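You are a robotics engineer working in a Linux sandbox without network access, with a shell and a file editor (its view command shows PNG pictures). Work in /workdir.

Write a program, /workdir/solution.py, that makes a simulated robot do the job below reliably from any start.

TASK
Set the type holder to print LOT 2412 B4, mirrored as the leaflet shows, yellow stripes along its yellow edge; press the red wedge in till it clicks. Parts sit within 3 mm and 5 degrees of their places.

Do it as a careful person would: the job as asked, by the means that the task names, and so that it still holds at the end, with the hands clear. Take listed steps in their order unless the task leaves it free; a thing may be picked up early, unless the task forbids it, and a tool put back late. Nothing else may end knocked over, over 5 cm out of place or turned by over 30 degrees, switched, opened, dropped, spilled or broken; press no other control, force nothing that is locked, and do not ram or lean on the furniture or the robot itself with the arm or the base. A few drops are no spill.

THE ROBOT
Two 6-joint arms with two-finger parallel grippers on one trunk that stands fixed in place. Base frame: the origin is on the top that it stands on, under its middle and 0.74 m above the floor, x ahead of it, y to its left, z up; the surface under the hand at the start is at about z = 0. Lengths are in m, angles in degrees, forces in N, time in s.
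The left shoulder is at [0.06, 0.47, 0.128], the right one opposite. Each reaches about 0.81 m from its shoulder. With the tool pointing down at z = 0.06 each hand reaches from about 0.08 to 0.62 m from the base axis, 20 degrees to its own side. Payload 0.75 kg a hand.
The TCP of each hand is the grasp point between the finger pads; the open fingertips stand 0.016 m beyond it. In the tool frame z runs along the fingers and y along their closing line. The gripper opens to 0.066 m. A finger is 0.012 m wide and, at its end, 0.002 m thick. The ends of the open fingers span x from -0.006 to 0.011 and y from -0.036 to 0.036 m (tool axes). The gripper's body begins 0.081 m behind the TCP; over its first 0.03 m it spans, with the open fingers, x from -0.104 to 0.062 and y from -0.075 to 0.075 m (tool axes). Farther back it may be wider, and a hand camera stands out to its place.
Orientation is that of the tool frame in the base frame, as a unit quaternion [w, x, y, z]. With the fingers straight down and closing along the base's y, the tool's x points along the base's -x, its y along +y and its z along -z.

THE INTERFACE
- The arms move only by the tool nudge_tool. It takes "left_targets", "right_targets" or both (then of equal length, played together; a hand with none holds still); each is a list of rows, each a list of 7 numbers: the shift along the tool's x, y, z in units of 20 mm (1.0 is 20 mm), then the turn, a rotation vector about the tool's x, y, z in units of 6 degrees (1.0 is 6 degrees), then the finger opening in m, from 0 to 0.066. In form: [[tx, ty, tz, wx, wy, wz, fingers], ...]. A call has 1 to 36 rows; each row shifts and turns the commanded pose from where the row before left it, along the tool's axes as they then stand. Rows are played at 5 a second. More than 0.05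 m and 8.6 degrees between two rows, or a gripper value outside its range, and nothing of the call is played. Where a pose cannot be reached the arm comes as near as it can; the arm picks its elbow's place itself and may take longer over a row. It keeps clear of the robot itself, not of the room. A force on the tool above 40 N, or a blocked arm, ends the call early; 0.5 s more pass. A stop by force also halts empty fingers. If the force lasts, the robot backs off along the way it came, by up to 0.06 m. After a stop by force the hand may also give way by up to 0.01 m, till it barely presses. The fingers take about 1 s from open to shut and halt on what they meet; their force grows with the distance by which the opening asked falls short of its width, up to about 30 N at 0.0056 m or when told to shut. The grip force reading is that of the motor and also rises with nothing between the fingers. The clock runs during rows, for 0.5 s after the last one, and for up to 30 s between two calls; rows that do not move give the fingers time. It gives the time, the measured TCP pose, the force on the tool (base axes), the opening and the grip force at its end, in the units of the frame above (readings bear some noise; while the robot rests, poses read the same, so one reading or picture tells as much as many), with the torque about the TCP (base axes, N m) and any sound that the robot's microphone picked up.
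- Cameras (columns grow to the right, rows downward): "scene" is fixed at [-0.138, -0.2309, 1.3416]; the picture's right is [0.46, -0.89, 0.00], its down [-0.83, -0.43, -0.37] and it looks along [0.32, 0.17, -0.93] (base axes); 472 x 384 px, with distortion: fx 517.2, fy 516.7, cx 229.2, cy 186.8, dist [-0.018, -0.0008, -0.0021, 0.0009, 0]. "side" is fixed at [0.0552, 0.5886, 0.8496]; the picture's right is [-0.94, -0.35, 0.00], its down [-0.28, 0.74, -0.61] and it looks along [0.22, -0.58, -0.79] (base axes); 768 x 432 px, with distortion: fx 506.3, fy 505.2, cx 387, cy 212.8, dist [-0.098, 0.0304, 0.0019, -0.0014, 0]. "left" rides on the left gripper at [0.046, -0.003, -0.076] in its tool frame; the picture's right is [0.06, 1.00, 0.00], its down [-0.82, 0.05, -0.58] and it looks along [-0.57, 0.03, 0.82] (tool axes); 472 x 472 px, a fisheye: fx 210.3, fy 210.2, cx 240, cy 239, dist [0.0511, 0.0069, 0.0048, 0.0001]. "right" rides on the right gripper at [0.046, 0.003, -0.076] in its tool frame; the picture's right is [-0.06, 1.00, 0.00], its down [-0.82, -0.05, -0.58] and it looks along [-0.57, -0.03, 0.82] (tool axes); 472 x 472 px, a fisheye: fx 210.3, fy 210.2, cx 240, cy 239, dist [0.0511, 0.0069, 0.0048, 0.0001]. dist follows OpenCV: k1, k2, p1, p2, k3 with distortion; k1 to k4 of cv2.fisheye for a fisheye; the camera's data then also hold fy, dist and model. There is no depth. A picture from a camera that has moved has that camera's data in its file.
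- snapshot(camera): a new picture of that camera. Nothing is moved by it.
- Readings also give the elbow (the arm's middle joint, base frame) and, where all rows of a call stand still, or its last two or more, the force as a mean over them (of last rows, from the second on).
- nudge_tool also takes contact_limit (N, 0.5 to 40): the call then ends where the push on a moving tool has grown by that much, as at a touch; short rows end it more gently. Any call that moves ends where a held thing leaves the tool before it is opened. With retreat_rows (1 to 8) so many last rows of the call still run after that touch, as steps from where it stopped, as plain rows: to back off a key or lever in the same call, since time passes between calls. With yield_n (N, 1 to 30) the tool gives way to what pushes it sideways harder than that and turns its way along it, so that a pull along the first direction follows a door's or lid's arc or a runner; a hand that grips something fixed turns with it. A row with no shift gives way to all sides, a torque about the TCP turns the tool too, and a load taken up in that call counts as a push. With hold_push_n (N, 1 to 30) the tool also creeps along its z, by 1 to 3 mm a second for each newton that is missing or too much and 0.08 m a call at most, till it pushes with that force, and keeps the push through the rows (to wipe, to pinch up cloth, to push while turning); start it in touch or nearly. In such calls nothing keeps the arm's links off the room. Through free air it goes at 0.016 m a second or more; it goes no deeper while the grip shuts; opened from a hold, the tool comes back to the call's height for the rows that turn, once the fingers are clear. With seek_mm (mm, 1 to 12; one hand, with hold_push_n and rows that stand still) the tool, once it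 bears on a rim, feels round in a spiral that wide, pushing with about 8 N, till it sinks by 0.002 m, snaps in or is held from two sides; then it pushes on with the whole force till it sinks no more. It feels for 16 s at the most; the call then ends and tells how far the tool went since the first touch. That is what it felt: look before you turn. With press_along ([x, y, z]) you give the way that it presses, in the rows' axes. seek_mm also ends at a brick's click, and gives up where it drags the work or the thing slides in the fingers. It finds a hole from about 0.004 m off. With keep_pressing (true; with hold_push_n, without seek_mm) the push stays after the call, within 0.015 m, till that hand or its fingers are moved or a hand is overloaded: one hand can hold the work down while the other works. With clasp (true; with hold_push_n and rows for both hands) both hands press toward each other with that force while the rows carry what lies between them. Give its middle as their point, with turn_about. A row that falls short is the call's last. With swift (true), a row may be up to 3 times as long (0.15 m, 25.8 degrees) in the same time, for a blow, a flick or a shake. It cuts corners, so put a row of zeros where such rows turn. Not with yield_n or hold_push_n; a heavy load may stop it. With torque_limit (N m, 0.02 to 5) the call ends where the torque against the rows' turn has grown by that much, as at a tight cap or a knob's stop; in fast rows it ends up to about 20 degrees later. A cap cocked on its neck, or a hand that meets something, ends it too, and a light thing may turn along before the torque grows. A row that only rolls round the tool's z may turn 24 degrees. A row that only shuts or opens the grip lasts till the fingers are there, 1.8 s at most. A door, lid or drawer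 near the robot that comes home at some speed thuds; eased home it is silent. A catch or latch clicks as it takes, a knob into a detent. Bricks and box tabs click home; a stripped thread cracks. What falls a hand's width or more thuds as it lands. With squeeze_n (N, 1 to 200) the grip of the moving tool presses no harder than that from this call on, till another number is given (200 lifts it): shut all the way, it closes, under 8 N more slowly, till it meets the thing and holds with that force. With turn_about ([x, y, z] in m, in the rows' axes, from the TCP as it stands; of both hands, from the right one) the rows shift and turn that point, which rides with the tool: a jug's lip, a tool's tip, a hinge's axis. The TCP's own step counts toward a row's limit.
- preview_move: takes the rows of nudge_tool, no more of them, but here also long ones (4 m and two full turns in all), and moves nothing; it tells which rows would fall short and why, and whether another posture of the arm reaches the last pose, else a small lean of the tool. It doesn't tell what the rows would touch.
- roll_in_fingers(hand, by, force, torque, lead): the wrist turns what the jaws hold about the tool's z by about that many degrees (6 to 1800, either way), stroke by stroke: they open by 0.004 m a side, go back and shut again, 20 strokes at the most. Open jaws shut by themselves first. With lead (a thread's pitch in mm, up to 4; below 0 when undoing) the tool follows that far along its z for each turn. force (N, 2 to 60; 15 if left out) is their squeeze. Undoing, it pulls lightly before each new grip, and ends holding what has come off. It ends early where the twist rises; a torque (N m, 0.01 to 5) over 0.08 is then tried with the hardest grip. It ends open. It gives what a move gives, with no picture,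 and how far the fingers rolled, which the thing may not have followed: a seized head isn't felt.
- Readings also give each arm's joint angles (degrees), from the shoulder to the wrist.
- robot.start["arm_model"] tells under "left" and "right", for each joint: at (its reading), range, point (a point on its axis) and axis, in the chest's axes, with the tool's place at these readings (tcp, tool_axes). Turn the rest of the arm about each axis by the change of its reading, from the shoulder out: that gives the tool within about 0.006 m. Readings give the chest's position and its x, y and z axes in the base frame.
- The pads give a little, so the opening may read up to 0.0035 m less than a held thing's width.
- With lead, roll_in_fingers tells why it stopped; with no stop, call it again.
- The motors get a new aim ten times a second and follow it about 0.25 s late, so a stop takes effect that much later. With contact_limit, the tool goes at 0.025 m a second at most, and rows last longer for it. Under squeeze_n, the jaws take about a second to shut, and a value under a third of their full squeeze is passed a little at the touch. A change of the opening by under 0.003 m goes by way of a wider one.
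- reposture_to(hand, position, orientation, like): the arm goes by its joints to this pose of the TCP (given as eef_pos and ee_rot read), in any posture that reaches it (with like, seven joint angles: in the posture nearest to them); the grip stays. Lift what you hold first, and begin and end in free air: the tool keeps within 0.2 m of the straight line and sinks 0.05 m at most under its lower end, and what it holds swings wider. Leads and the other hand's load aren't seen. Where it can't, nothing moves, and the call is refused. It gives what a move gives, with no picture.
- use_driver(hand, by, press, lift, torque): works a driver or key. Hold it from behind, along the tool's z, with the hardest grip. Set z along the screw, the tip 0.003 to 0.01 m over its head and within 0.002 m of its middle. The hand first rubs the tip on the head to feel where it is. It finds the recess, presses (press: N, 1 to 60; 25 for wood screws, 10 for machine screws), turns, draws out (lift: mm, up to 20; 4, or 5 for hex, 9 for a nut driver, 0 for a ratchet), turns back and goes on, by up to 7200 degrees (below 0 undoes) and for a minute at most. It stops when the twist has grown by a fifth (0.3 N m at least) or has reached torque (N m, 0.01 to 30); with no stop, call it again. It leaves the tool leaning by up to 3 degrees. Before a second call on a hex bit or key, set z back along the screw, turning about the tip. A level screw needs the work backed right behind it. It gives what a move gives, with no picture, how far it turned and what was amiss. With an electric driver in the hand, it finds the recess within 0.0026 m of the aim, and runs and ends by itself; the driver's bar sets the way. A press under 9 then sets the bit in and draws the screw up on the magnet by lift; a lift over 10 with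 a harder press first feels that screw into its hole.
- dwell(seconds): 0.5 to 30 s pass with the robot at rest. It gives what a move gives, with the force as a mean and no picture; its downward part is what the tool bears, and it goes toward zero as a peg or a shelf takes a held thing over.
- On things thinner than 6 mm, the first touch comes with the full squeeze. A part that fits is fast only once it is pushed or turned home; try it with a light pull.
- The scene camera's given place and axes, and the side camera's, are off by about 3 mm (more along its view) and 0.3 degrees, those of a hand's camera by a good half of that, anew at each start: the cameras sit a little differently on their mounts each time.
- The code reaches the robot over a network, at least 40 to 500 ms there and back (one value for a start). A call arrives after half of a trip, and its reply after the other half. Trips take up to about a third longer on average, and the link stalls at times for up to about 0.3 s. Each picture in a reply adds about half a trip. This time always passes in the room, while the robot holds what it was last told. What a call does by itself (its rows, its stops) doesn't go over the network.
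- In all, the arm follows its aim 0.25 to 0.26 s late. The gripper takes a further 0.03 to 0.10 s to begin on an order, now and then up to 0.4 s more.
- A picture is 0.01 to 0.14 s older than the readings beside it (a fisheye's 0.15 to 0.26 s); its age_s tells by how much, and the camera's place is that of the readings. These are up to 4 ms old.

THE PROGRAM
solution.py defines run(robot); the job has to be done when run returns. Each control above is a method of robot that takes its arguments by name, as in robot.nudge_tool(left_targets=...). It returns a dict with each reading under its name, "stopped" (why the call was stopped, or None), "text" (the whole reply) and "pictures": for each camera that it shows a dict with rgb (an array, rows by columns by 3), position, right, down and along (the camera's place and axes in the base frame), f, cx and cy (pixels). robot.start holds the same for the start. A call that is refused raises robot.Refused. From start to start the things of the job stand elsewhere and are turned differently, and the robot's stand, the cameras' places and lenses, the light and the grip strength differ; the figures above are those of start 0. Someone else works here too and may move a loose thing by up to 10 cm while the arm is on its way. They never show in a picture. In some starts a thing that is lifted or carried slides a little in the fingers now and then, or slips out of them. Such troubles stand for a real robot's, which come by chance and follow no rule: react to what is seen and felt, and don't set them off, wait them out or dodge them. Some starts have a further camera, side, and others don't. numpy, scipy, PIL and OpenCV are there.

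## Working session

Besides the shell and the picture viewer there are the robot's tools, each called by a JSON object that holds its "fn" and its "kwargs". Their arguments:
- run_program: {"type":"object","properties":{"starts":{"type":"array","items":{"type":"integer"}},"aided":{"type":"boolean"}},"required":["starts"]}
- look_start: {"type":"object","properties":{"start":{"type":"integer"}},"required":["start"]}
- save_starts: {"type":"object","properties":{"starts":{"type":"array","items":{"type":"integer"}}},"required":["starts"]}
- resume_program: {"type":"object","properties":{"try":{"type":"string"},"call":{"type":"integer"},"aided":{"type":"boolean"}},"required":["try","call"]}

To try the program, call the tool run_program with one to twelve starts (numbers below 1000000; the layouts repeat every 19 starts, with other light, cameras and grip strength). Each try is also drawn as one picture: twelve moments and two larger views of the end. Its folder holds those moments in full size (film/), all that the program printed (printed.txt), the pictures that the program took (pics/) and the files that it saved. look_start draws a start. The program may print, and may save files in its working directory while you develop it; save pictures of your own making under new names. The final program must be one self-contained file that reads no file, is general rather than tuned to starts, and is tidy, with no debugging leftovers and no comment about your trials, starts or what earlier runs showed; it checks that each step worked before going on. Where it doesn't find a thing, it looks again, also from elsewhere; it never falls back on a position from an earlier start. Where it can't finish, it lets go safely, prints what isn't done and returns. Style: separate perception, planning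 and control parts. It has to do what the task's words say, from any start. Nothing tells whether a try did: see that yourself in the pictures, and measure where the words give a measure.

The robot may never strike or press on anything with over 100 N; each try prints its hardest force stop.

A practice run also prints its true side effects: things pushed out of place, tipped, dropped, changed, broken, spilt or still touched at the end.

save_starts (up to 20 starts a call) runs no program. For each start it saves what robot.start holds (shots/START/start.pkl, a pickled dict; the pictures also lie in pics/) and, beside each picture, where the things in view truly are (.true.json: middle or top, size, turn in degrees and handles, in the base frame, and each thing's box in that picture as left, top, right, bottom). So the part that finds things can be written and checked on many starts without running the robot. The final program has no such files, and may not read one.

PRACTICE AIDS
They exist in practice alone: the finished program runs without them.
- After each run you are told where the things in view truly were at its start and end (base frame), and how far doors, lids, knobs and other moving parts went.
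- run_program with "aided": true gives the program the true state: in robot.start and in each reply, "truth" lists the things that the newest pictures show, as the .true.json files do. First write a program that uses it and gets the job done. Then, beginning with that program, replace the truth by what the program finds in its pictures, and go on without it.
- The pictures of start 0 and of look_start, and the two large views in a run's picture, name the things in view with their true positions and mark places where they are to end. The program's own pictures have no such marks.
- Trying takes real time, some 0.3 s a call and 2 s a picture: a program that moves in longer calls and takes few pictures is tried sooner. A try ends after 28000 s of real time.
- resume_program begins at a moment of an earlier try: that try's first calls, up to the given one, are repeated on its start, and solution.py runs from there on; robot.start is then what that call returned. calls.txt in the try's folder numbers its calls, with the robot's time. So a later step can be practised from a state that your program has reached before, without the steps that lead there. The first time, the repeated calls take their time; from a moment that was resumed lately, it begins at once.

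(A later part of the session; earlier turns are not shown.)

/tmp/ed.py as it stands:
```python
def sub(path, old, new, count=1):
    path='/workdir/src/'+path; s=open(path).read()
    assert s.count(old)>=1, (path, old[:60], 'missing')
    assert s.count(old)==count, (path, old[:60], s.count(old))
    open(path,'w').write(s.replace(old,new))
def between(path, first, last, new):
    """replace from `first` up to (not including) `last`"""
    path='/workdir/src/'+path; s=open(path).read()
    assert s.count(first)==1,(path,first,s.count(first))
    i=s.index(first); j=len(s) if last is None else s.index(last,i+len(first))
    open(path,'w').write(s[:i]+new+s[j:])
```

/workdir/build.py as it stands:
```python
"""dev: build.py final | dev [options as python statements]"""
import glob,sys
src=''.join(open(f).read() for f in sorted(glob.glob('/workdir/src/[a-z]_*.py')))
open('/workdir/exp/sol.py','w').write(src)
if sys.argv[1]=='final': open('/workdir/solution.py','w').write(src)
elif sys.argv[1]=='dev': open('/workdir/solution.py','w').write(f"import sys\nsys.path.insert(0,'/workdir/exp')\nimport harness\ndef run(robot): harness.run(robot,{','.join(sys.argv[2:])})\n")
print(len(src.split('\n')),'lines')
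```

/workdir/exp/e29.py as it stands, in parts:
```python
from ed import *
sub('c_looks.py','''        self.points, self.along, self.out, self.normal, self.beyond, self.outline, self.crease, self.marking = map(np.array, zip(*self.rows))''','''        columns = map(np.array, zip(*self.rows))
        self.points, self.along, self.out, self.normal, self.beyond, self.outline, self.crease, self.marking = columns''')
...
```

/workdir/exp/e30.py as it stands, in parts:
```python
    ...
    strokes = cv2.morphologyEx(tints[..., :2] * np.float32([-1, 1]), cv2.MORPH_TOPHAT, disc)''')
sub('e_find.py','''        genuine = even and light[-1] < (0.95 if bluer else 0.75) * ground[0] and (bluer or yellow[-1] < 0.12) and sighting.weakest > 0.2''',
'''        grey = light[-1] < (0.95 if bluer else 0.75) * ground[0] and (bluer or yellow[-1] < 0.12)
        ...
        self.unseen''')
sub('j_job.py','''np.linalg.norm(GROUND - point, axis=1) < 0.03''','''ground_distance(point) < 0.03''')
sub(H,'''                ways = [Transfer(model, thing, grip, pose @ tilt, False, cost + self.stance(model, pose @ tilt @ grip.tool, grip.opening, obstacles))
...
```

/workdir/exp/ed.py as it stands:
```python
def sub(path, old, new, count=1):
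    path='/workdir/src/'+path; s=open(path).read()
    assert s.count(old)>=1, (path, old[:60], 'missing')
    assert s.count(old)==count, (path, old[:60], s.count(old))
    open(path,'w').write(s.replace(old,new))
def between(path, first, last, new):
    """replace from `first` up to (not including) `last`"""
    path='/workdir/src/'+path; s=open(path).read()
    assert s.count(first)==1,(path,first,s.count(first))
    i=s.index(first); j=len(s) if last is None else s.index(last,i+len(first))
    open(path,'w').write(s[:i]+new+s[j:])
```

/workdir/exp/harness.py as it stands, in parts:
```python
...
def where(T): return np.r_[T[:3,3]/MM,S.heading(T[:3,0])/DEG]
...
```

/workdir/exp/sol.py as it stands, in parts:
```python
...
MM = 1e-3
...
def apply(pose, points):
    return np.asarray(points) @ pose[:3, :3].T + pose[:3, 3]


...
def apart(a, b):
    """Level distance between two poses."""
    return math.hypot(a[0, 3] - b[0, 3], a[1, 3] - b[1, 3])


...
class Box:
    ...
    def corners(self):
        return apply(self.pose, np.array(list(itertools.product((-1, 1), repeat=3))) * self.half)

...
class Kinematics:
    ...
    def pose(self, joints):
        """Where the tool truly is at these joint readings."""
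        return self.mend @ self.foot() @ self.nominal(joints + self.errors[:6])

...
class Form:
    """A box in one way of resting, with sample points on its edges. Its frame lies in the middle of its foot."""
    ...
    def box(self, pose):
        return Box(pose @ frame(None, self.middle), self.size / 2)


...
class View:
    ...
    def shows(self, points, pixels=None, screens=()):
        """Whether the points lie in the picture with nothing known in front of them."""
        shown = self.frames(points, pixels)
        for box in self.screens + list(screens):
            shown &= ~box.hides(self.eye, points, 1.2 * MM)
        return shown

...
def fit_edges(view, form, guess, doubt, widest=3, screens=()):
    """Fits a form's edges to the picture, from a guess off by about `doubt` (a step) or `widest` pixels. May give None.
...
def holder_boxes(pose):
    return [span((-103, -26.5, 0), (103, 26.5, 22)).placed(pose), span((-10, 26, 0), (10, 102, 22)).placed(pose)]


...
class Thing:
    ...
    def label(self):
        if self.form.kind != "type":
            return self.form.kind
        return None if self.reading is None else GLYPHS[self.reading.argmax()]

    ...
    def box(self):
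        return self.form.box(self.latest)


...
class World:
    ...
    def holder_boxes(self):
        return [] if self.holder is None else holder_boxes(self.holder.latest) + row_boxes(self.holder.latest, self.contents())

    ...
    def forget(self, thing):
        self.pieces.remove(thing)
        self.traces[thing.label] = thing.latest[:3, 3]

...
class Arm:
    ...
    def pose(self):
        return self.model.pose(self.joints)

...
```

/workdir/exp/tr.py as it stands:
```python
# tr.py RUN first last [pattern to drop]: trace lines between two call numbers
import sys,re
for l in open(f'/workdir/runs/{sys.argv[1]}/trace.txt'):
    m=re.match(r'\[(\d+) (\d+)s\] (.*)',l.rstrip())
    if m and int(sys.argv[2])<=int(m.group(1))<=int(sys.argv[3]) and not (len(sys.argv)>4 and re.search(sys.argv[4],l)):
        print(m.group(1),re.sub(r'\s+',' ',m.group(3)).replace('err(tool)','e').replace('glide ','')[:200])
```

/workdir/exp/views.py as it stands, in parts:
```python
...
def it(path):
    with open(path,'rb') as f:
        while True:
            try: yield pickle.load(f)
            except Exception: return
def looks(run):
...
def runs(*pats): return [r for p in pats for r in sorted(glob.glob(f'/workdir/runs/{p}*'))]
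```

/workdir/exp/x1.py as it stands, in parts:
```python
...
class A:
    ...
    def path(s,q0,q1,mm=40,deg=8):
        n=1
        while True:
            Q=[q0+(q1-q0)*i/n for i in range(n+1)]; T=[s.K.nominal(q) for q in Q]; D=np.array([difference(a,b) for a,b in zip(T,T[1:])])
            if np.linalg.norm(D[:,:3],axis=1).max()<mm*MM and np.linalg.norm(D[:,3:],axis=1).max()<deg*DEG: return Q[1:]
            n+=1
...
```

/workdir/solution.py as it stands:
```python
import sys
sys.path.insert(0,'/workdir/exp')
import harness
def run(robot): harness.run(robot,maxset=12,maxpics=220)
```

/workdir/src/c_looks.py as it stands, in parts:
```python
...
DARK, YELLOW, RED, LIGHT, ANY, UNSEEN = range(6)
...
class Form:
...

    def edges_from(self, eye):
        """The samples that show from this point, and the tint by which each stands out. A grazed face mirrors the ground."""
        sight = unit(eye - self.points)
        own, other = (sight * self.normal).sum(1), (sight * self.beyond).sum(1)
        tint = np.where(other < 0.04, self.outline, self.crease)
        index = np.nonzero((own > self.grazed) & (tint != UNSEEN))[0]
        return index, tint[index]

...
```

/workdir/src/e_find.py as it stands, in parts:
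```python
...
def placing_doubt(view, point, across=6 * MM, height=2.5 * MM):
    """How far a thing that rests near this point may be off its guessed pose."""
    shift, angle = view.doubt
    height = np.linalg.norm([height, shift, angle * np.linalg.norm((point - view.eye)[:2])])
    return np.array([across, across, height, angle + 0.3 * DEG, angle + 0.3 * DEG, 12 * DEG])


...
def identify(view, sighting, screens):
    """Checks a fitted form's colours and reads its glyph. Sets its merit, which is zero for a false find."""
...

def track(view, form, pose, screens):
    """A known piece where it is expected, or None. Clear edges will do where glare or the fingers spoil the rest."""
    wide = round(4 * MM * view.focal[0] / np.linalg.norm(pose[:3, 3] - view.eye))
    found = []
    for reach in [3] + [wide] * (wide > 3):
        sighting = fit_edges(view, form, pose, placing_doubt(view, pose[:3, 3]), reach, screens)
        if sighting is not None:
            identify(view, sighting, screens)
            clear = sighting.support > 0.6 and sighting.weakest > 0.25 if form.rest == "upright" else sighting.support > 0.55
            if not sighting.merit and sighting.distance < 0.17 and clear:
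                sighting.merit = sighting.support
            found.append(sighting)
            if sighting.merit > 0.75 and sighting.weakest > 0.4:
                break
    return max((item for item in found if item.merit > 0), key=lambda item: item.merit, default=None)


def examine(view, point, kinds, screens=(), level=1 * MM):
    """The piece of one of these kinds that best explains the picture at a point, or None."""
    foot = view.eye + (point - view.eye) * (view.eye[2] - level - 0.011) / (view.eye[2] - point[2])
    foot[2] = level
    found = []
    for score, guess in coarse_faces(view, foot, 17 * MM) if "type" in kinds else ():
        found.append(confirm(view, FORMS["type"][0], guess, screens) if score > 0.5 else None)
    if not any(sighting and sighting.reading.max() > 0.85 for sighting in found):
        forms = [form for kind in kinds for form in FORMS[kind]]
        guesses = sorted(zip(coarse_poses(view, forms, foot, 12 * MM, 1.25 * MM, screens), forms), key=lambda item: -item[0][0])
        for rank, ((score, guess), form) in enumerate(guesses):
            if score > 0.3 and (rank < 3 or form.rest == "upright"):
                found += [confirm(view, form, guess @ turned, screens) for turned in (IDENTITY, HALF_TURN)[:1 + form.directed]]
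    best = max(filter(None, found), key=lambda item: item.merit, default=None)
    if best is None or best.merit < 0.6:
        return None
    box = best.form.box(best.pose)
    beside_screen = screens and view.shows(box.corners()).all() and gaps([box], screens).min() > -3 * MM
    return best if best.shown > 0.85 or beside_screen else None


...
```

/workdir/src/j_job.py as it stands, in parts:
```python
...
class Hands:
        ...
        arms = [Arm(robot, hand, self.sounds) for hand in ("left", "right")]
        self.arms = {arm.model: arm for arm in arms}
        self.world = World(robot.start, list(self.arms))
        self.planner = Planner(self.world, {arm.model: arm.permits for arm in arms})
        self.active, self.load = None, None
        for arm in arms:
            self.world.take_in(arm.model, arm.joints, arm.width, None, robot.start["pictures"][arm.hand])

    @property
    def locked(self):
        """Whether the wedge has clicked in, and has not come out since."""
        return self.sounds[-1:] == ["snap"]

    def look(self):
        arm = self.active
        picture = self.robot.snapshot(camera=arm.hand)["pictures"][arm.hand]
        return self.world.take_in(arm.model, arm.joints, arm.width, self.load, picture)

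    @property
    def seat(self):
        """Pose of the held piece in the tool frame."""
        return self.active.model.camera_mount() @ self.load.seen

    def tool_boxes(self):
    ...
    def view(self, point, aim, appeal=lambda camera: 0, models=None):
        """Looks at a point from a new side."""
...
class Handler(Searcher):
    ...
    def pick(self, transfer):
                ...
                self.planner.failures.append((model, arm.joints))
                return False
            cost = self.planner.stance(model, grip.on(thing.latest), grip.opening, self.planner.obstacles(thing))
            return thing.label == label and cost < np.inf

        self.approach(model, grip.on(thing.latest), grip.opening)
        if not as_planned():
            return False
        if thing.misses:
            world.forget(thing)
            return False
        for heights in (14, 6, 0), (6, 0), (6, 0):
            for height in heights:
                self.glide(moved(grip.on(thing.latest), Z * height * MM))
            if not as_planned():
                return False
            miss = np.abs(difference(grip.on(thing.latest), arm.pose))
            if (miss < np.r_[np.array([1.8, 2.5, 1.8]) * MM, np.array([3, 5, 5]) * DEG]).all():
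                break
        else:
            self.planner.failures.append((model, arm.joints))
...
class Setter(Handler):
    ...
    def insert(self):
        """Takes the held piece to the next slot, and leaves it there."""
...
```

```bash
cd /workdir; python3 - <<'EOF'
import sys; sys.path.insert(0,'exp')
from ed import *
between('e_find.py','def track(','def examine(','''def track(view, form, pose, screens):
    """A known piece where it is expected, or None. Close up, clear edges will do, even against a ground darker than it."""
    distance = np.linalg.norm(pose[:3, 3] - view.eye)
    wide, close, best = round(4 * MM * view.focal[0] / distance), distance < 0.17, None
    for edges, reach in [(form, 3)] + [(form, wide)] * (wide > 3) + [(form.on_any_ground, wide)] * close:
        if best is not None and (edges is not form or best.merit > 0.75 and best.weakest > 0.4):
            break
        sighting = fit_edges(view, edges, pose, placing_doubt(view, pose[:3, 3]), reach, screens)
        if sighting is not None:
            sighting.form = form
            identify(view, sighting, screens)
            clear = sighting.support > 0.6 and sighting.weakest > 0.25 if form.rest == "upright" else sighting.support > 0.55
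            if not sighting.merit and close and clear and edges is form:
                sighting.merit = sighting.support
            if sighting.merit > (best.merit if best else 0):
                best = sighting
    return best


''')
sub('c_looks.py','''    def edges_from(self, eye):''','''    @property
    def on_any_ground(self):
        """The same edges, but with an outline that may stand out in any way."""
        form = copy.copy(self)
        form.outline = np.where(self.marking, self.outline, ANY)
        return form

    def edges_from(self, eye):''')
sub('j_job.py','''        if thing.misses:
            world.forget(thing)
            return False
''','''        if thing.misses:
            self.planner.failures.append((model, arm.joints))
            world.forget(thing)
            return False
''')
EOF
python3 build.py none; cd exp; python3 t32.py 022_start102 022_start100 | cut -c4-100; cd ..; python3 exp/tr.py 022_start99 154 176; echo; python3 exp/tr.py 022_start105 32 56; echo; python3 exp/tr.py 022_start101 60 104 glide | cut -c1-200
```

```text
2380 lines
154 look#44 check_ l [288 -21 79] d=0.4/0.15 8,space H[289.3 10.9 0.0 -90.6]
154  row ++++ [-0.5 -0.5 0.0 -1.2]
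154 pick 2 [187.5 40.8 -0.5 -83.8] right lean 0 swing 0 open 42 cost 0.0 -> slot
157  approach z=50.0 e [-0.4 0.5 4.3 0.0 -0.1 0.0] F [0.0 1.8 1.0] w 41.8
158 look#45 as_pla r [187 44 46] d=0.5/0.17 2,space H[289.6 11.0 0.0 -90.5]
159  pick z=40.1 e [0.7 0.2 -1.5 0.2 -0.1 -0.1] F [-0.1 0.3 1.5] w 41.8
160  pick z=32.1 e [-0.3 -0.1 -2.5 -0.1 -0.3 -0.0] F [-0.2 0.0 1.5] w 41.8
161  pick z=26.1 e [0.5 0.1 1.9 -0.3 0.5 0.0] F [-0.7 -0.9 0.7] w 41.8
162 look#46 as_pla r [187 44 24] d=0.5/0.16 2,space H[289.6 11.0 0.0 -90.4]
163  pick z=32.2 e [2.8 -0.3 5.8 -0.0 1.0 0.3] F [0.1 0.9 -3.1] w 41.8
164  pick z=26.2 e [-1.7 -0.2 -1.6 0.1 -0.4 -0.0] F [2.2 6.0 -0.6] w 41.8
165 look#47 as_pla r [187 46 28] d=0.5/0.16 2,space H[289.5 11.0 0.0 -90.4]
166  pick z=32.2 e [-1.0 1.2 -1.6 -0.2 -0.5 -0.3] F [0.1 0.6 -2.0] w 41.8
167  pick z=26.2 e [-0.7 1.7 -3.3 -0.2 -0.3 0.1] F [-1.0 -0.9 1.2] w 41.8
168 look#48 as_pla r [185 45 29] d=0.5/0.15 2,space H[289.6 11.0 0.0 -90.4]
168 PRINT Trying again: the fingers do not get round the piece
169  rise z=85.0 e [-1.3 -0.5 2.7 -0.1 0.3 0.1] F [-0.4 -0.8 -2.5] w 41.8
169 == advance 4 [-0.5 -0.5 0.0 -1.2] real 575s cpu 69s
169 pick 2 [437.5 -336.1 -0.8 76.9] right lean 0 swing 0 open 42 cost 0.0 -> slot
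171  approach z=49.7 e [1.3 -0.7 0.9 0.1 0.4 0.2] F [0.1 1.3 1.0] w 41.8
172 look#49 as_pla r [436 -338 49] d=0.9/0.27 2
173  pick z=39.8 e [1.1 -1.0 1.1 0.2 -0.3 -0.2] F [0.9 -0.2 0.4] w 41.8
174  pick z=31.8 e [1.4 -0.7 -0.2 -0.1 0.0 -0.2] F [0.9 0.1 0.9] w 41.8
175  pick z=25.8 e [0.8 -0.2 0.5 -0.1 -0.0 -0.1] F [0.7 1.1 0.4] w 41.8
176 look#50 as_pla r [437 -339 25] d=0.9/0.26 2

32 look#15 search r [331 -415 165] d=2.0/0.49 4
32 surveyed 8(279,215,5) 4(391,104,-0) 7(341,256,2) B(276,113,1) 1(367,292,5) space(193,289,1) 2(409,-70,-0) 3(280,-184,2) 5(280,-265,0) wedge(425,-168,-0) O(169,228,0) T(66,311,1) space(523,198,-1) 2(45
32 == advance 0 [] real 176s cpu 30s
32 pick L [446.5 98.6 1.0 74.8] left lean 12 swing 0 open 42 cost 2.2 -> slot
35  approach z=51.5 e [-0.1 -1.7 3.3 0.3 -0.0 0.1] F [4.7 -5.9 -0.5] w 42.0
36 look#16 as_pla l [444 94 50] d=0.8/0.23 2,space,2,L
37  pick z=41.1 e [1.6 -1.8 1.6 0.3 0.1 -0.0] F [-4.7 5.7 -0.7] w 42.0
38  pick z=33.1 e [-0.2 2.5 -3.3 -0.3 -0.3 -0.2] F [-4.5 4.8 0.5] w 42.0
39  pick z=27.1 e [0.7 -1.5 4.8 0.1 0.4 -0.0] F [2.0 -2.5 0.8] w 42.0
40 look#17 as_pla l [444 95 23] d=0.8/0.22 2,L
41  pick z=32.6 e [-0.1 0.9 -2.4 0.0 -0.1 -0.2] F [-0.2 0.1 -1.2] w 42.0
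42  pick z=26.6 e [1.5 -0.3 2.1 -0.2 0.2 -0.2] F [1.8 -1.1 1.3] w 42.0
43 look#18 as_pla l [445 95 25] d=0.8/0.22 2,L
44  pick z=32.6 e [0.1 0.3 1.5 -0.1 0.0 0.2] F [-0.2 0.1 -1.7] w 42.0
45  pick z=26.6 e [-0.2 0.8 -3.3 -0.0 -0.4 -0.1] F [-2.4 2.9 -0.6] w 42.0
46 look#19 as_pla l [445 92 30] d=0.8/0.22 2,L
46 PRINT Trying again: the fingers do not get round the piece
47  rise z=85.0 e [-0.5 1.2 1.2 0.0 0.1 0.1] F [-0.5 0.7 -2.8] w 42.0
47 == advance 0 [] real 215s cpu 33s
47 pick L [446.5 98.7 -0.0 74.9] left lean 12 swing 0 open 42 cost 2.9 -> slot
49  approach z=51.9 e [-0.3 -0.3 -4.8 0.0 0.2 -0.1] F [0.8 -2.5 2.8] w 42.0
50 look#20 as_pla l [446 98 56] d=0.7/0.23 4,space,L
51  pick z=41.9 e [-0.2 -2.0 0.8 0.0 -0.1 -0.1] F [1.0 -1.0 1.1] w 42.0
52  pick z=33.9 e [1.2 1.6 3.9 -0.1 -0.1 -0.2] F [4.0 -4.7 -0.2] w 42.0
53  pick z=27.9 e [-0.5 -0.8 -3.1 0.3 0.4 0.2] F [-3.3 2.8 -0.2] w 42.0
54 look#21 as_pla l [447 99 31] d=0.6/0.23 4,space,L
55  pick z=33.9 e [-0.7 1.1 1.7 -0.1 -0.1 0.2] F [-4.7 5.7 -1.2] w 42.0
56  pick z=27.9 e [0.8 -2.5 -2.6 0.6 0.3 -0.4] F [0.5 0.0 1.1] w 42.0

64 pick L [193.0 -415.6 2.4 -22.3] right lean 24 swing 0 open 30 cost 2.1 -> [200.0 -20.0 0.0 0.0] tilt 0
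65 TEXT None ["right hand out of reach, approached as far as the arm can: row 21 (row 21: the arm would meet the robot's body; short by 0.003 m and 3.0 degrees)"]
65 PRINT Trying again: the right arm did not get there (out of reach)
65 == advance 0 [] real 259s cpu 42s
84 pick L [193.0 -415.6 2.4 -22.3] right lean 24 swing 0 open 42 cost 3.3 -> [200.0 -20.0 0.0 0.0] tilt 0
87 look#23 as_pla r [200 -419 50] d=1.3/0.41 5,4,L
92 look#24 as_pla r [199 -416 29] d=1.2/0.38 5,4,L
94  fingers 0 -> 26.7
94 forget L [191.7 -413.8 2.2 -23.5]
97 look#25 put_do r [208 -23 77] d=0.6/0.22 4,2,space,O H[279.3 -50.3 -0.0 -103.5] load seat[-3.8 0.2 26.9] p24 inH[-7.7 -83.3 51.4 103.5] err[0.1 0.5 3.4] tilt 1/2 SLIDE
101  fingers 37 -> 36.7
103 look#26 put_do r [209 -22 82] d=0.6/0.21 4,2,space,O,L H[279.1 -50.2 -0.0 -103.5]
103 == advance 0 [] real 309s cpu 46s
103 pick L [200.9 -19.2 1.7 -1.3] right lean 0 swing 0 open 42 cost 0.0 -> slotTraceback (most recent call last):
  File "/workdir/exp/t32.py", line 16, in <module>
    s=track(v,t.form,p,[]); msg=f"{d['name']} {t.form.rest} tr {np.linalg.norm((np.array(tr['centre'])-p[:3,3])[:2])/MM:.0f} tilt {tr['tilt']} "
  File "/workdir/exp/sol.py", line 812, in track
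    for edges, reach in [(form, 3)] + [(form, wide)] * (wide > 3) + [(form.on_any_ground, wide)] * close:
                                                                    ~~~~~~~~~~~~~~~~~~~~~~~~~~~~~^~~~~~~
TypeError: can't multiply sequence by non-int of type 'numpy.bool'
```

```bash
cd /workdir; python3 - <<'EOF'
import sys; sys.path.insert(0,'exp')
from ed import *
sub('e_find.py','''    distance = np.linalg.norm(pose[:3, 3] - view.eye)
    wide, close''','''    distance = float(np.linalg.norm(pose[:3, 3] - view.eye))
    wide, close''')
EOF
python3 build.py none; cd exp; python3 t32.py 022_start102 022_start100 | cut -c4-100; cat > t33.py <<'EOF'
# track(): does the any-ground fallback fire, and is it right? Also on emptied places (false finds)
from views import *
from sol import *
from builtins import print
import collections
np.set_printoptions(precision=2,suppress=True,formatter=None)
prop=Form.on_any_ground; C=collections.Counter()
for run in runs(*sys.argv[1:]):
  gone=[]; last=None
  for d in looks(run):
    v=d['view']
    if d['job'] is None: continue
    w=d['job'].world
    if d['job'] is not last:
        last=d['job']; known=[(t.form,t.latest) for t in w.pieces]
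        gone=[g for g in gone+globals().get('prev',[]) if all(apart(g[1],k[1])>.03 for k in known)][-12:]; prev=known
    for form,p in known+gone:
        if np.linalg.norm(p[:3,3]-v.eye)>.17 or v.shows(form.box(p).corners()).mean()<.6: continue
        Form.on_any_ground=property(lambda s:s); a=track(v,form,p,w.holder_boxes()); Form.on_any_ground=prop
        off=min([np.linalg.norm(np.array(x['centre'])-apply(p,form.middle)) for x in d['truth'] if H.label(x)],default=1)
        there=off<.016; C[there,a is not None]+=1
        if a is not None:
            if not there: print('FALSE',d['name'],form.kind,form.rest,round(a.merit,2),round(off/MM))
            continue
        b=track(v,form,p,w.holder_boxes())
        if b is not None: print('fallback',d['name'],form.kind,form.rest,'there' if there else 'FALSE',round(b.merit,2),round(off/MM),(H.where(b.pose)-H.where(p)).round(1))
        elif there: print('lost',d['name'],form.kind,form.rest,round(off/MM),round(v.shows(form.box(p).corners(),None,w.holder_boxes()).mean(),2))
  prev=[]
print(C)
EOF
time python3 t33.py 022 2>&1 | tail -50
```

```text
2380 lines
_start102:25 side tr 6 tilt 90 track 0.65 [ 392.7 -272.3   -0.6   -5.4] | any3 sup 0.65 weak 0.43
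_start102:77 side tr 6 tilt 90 track 0.77 [ 392.2 -272.7   -1.5   -5.8] | any3 sup 0.59 weak 0.25
_start102:95 side tr 7 tilt 90 track 0.74 [ 391.9 -272.6   -2.8   -6. ] | any3 sup 0.74 weak 0.63
_start100:36 side tr 8 tilt 90 track 0.70 [ 208.4  313.4    0.2 -152.5] | any3 sup 0.72 weak 0.44
_start100:37 side tr 64 tilt 90 track NONE | any3 sup 0.09 weak 0.06 m 0.00 [ 208.6  315.7   -1.5
fallback 022_start102:77 type side there 0.77 6 [-1.2 -0.5  0.6 -0.8]
fallback 022_start102:80 type side there 0.71 6 [-1.3 -0.5  0.4 -0.9]
fallback 022_start102:83 type side there 0.71 6 [-1.  -0.1  0.7 -1. ]
fallback 022_start102:86 type side there 0.69 6 [-1.5 -0.4  0.6 -1.1]
fallback 022_start102:90 type side there 0.72 6 [-1.2  0.   0.3 -1.3]
fallback 022_start102:92 type side there 0.73 6 [-1.  -0.2  0.6 -1.2]
fallback 022_start102:95 type side there 0.74 7 [-0.6 -0.4 -1.7 -0.7]
fallback 022_start102:98 type side there 0.74 7 [-0.7 -0.2 -0.2 -0.8]
lost 022_start104:89 type upright 5 1.0
lost 022_start105:57 type upright 6 1.0
lost 022_start105:58 type upright 6 0.88
lost 022_start105:64 type upright 4 0.62
lost 022_start95:77 type upright 8 0.88
lost 022_start96:19 type upright 16 1.0
lost 022_start96:20 type upright 16 0.62
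lost 022_start96:24 type upright 5 1.0
lost 022_start96:25 type upright 5 1.0
lost 022_start97:22 type upright 6 1.0
lost 022_start97:22 type upright 14 0.75
lost 022_start97:23 type upright 6 0.75
lost 022_start97:35 type upright 4 0.62
Counter({(np.True_, True): 541, (np.False_, False): 278, (np.True_, False): 21})
real	0m28.815s
user	0m27.708s
sys	0m0.860s
```

```bash
cd /workdir; python3 build.py dev maxset=12 maxpics=220
```

```text
2380 lines
```

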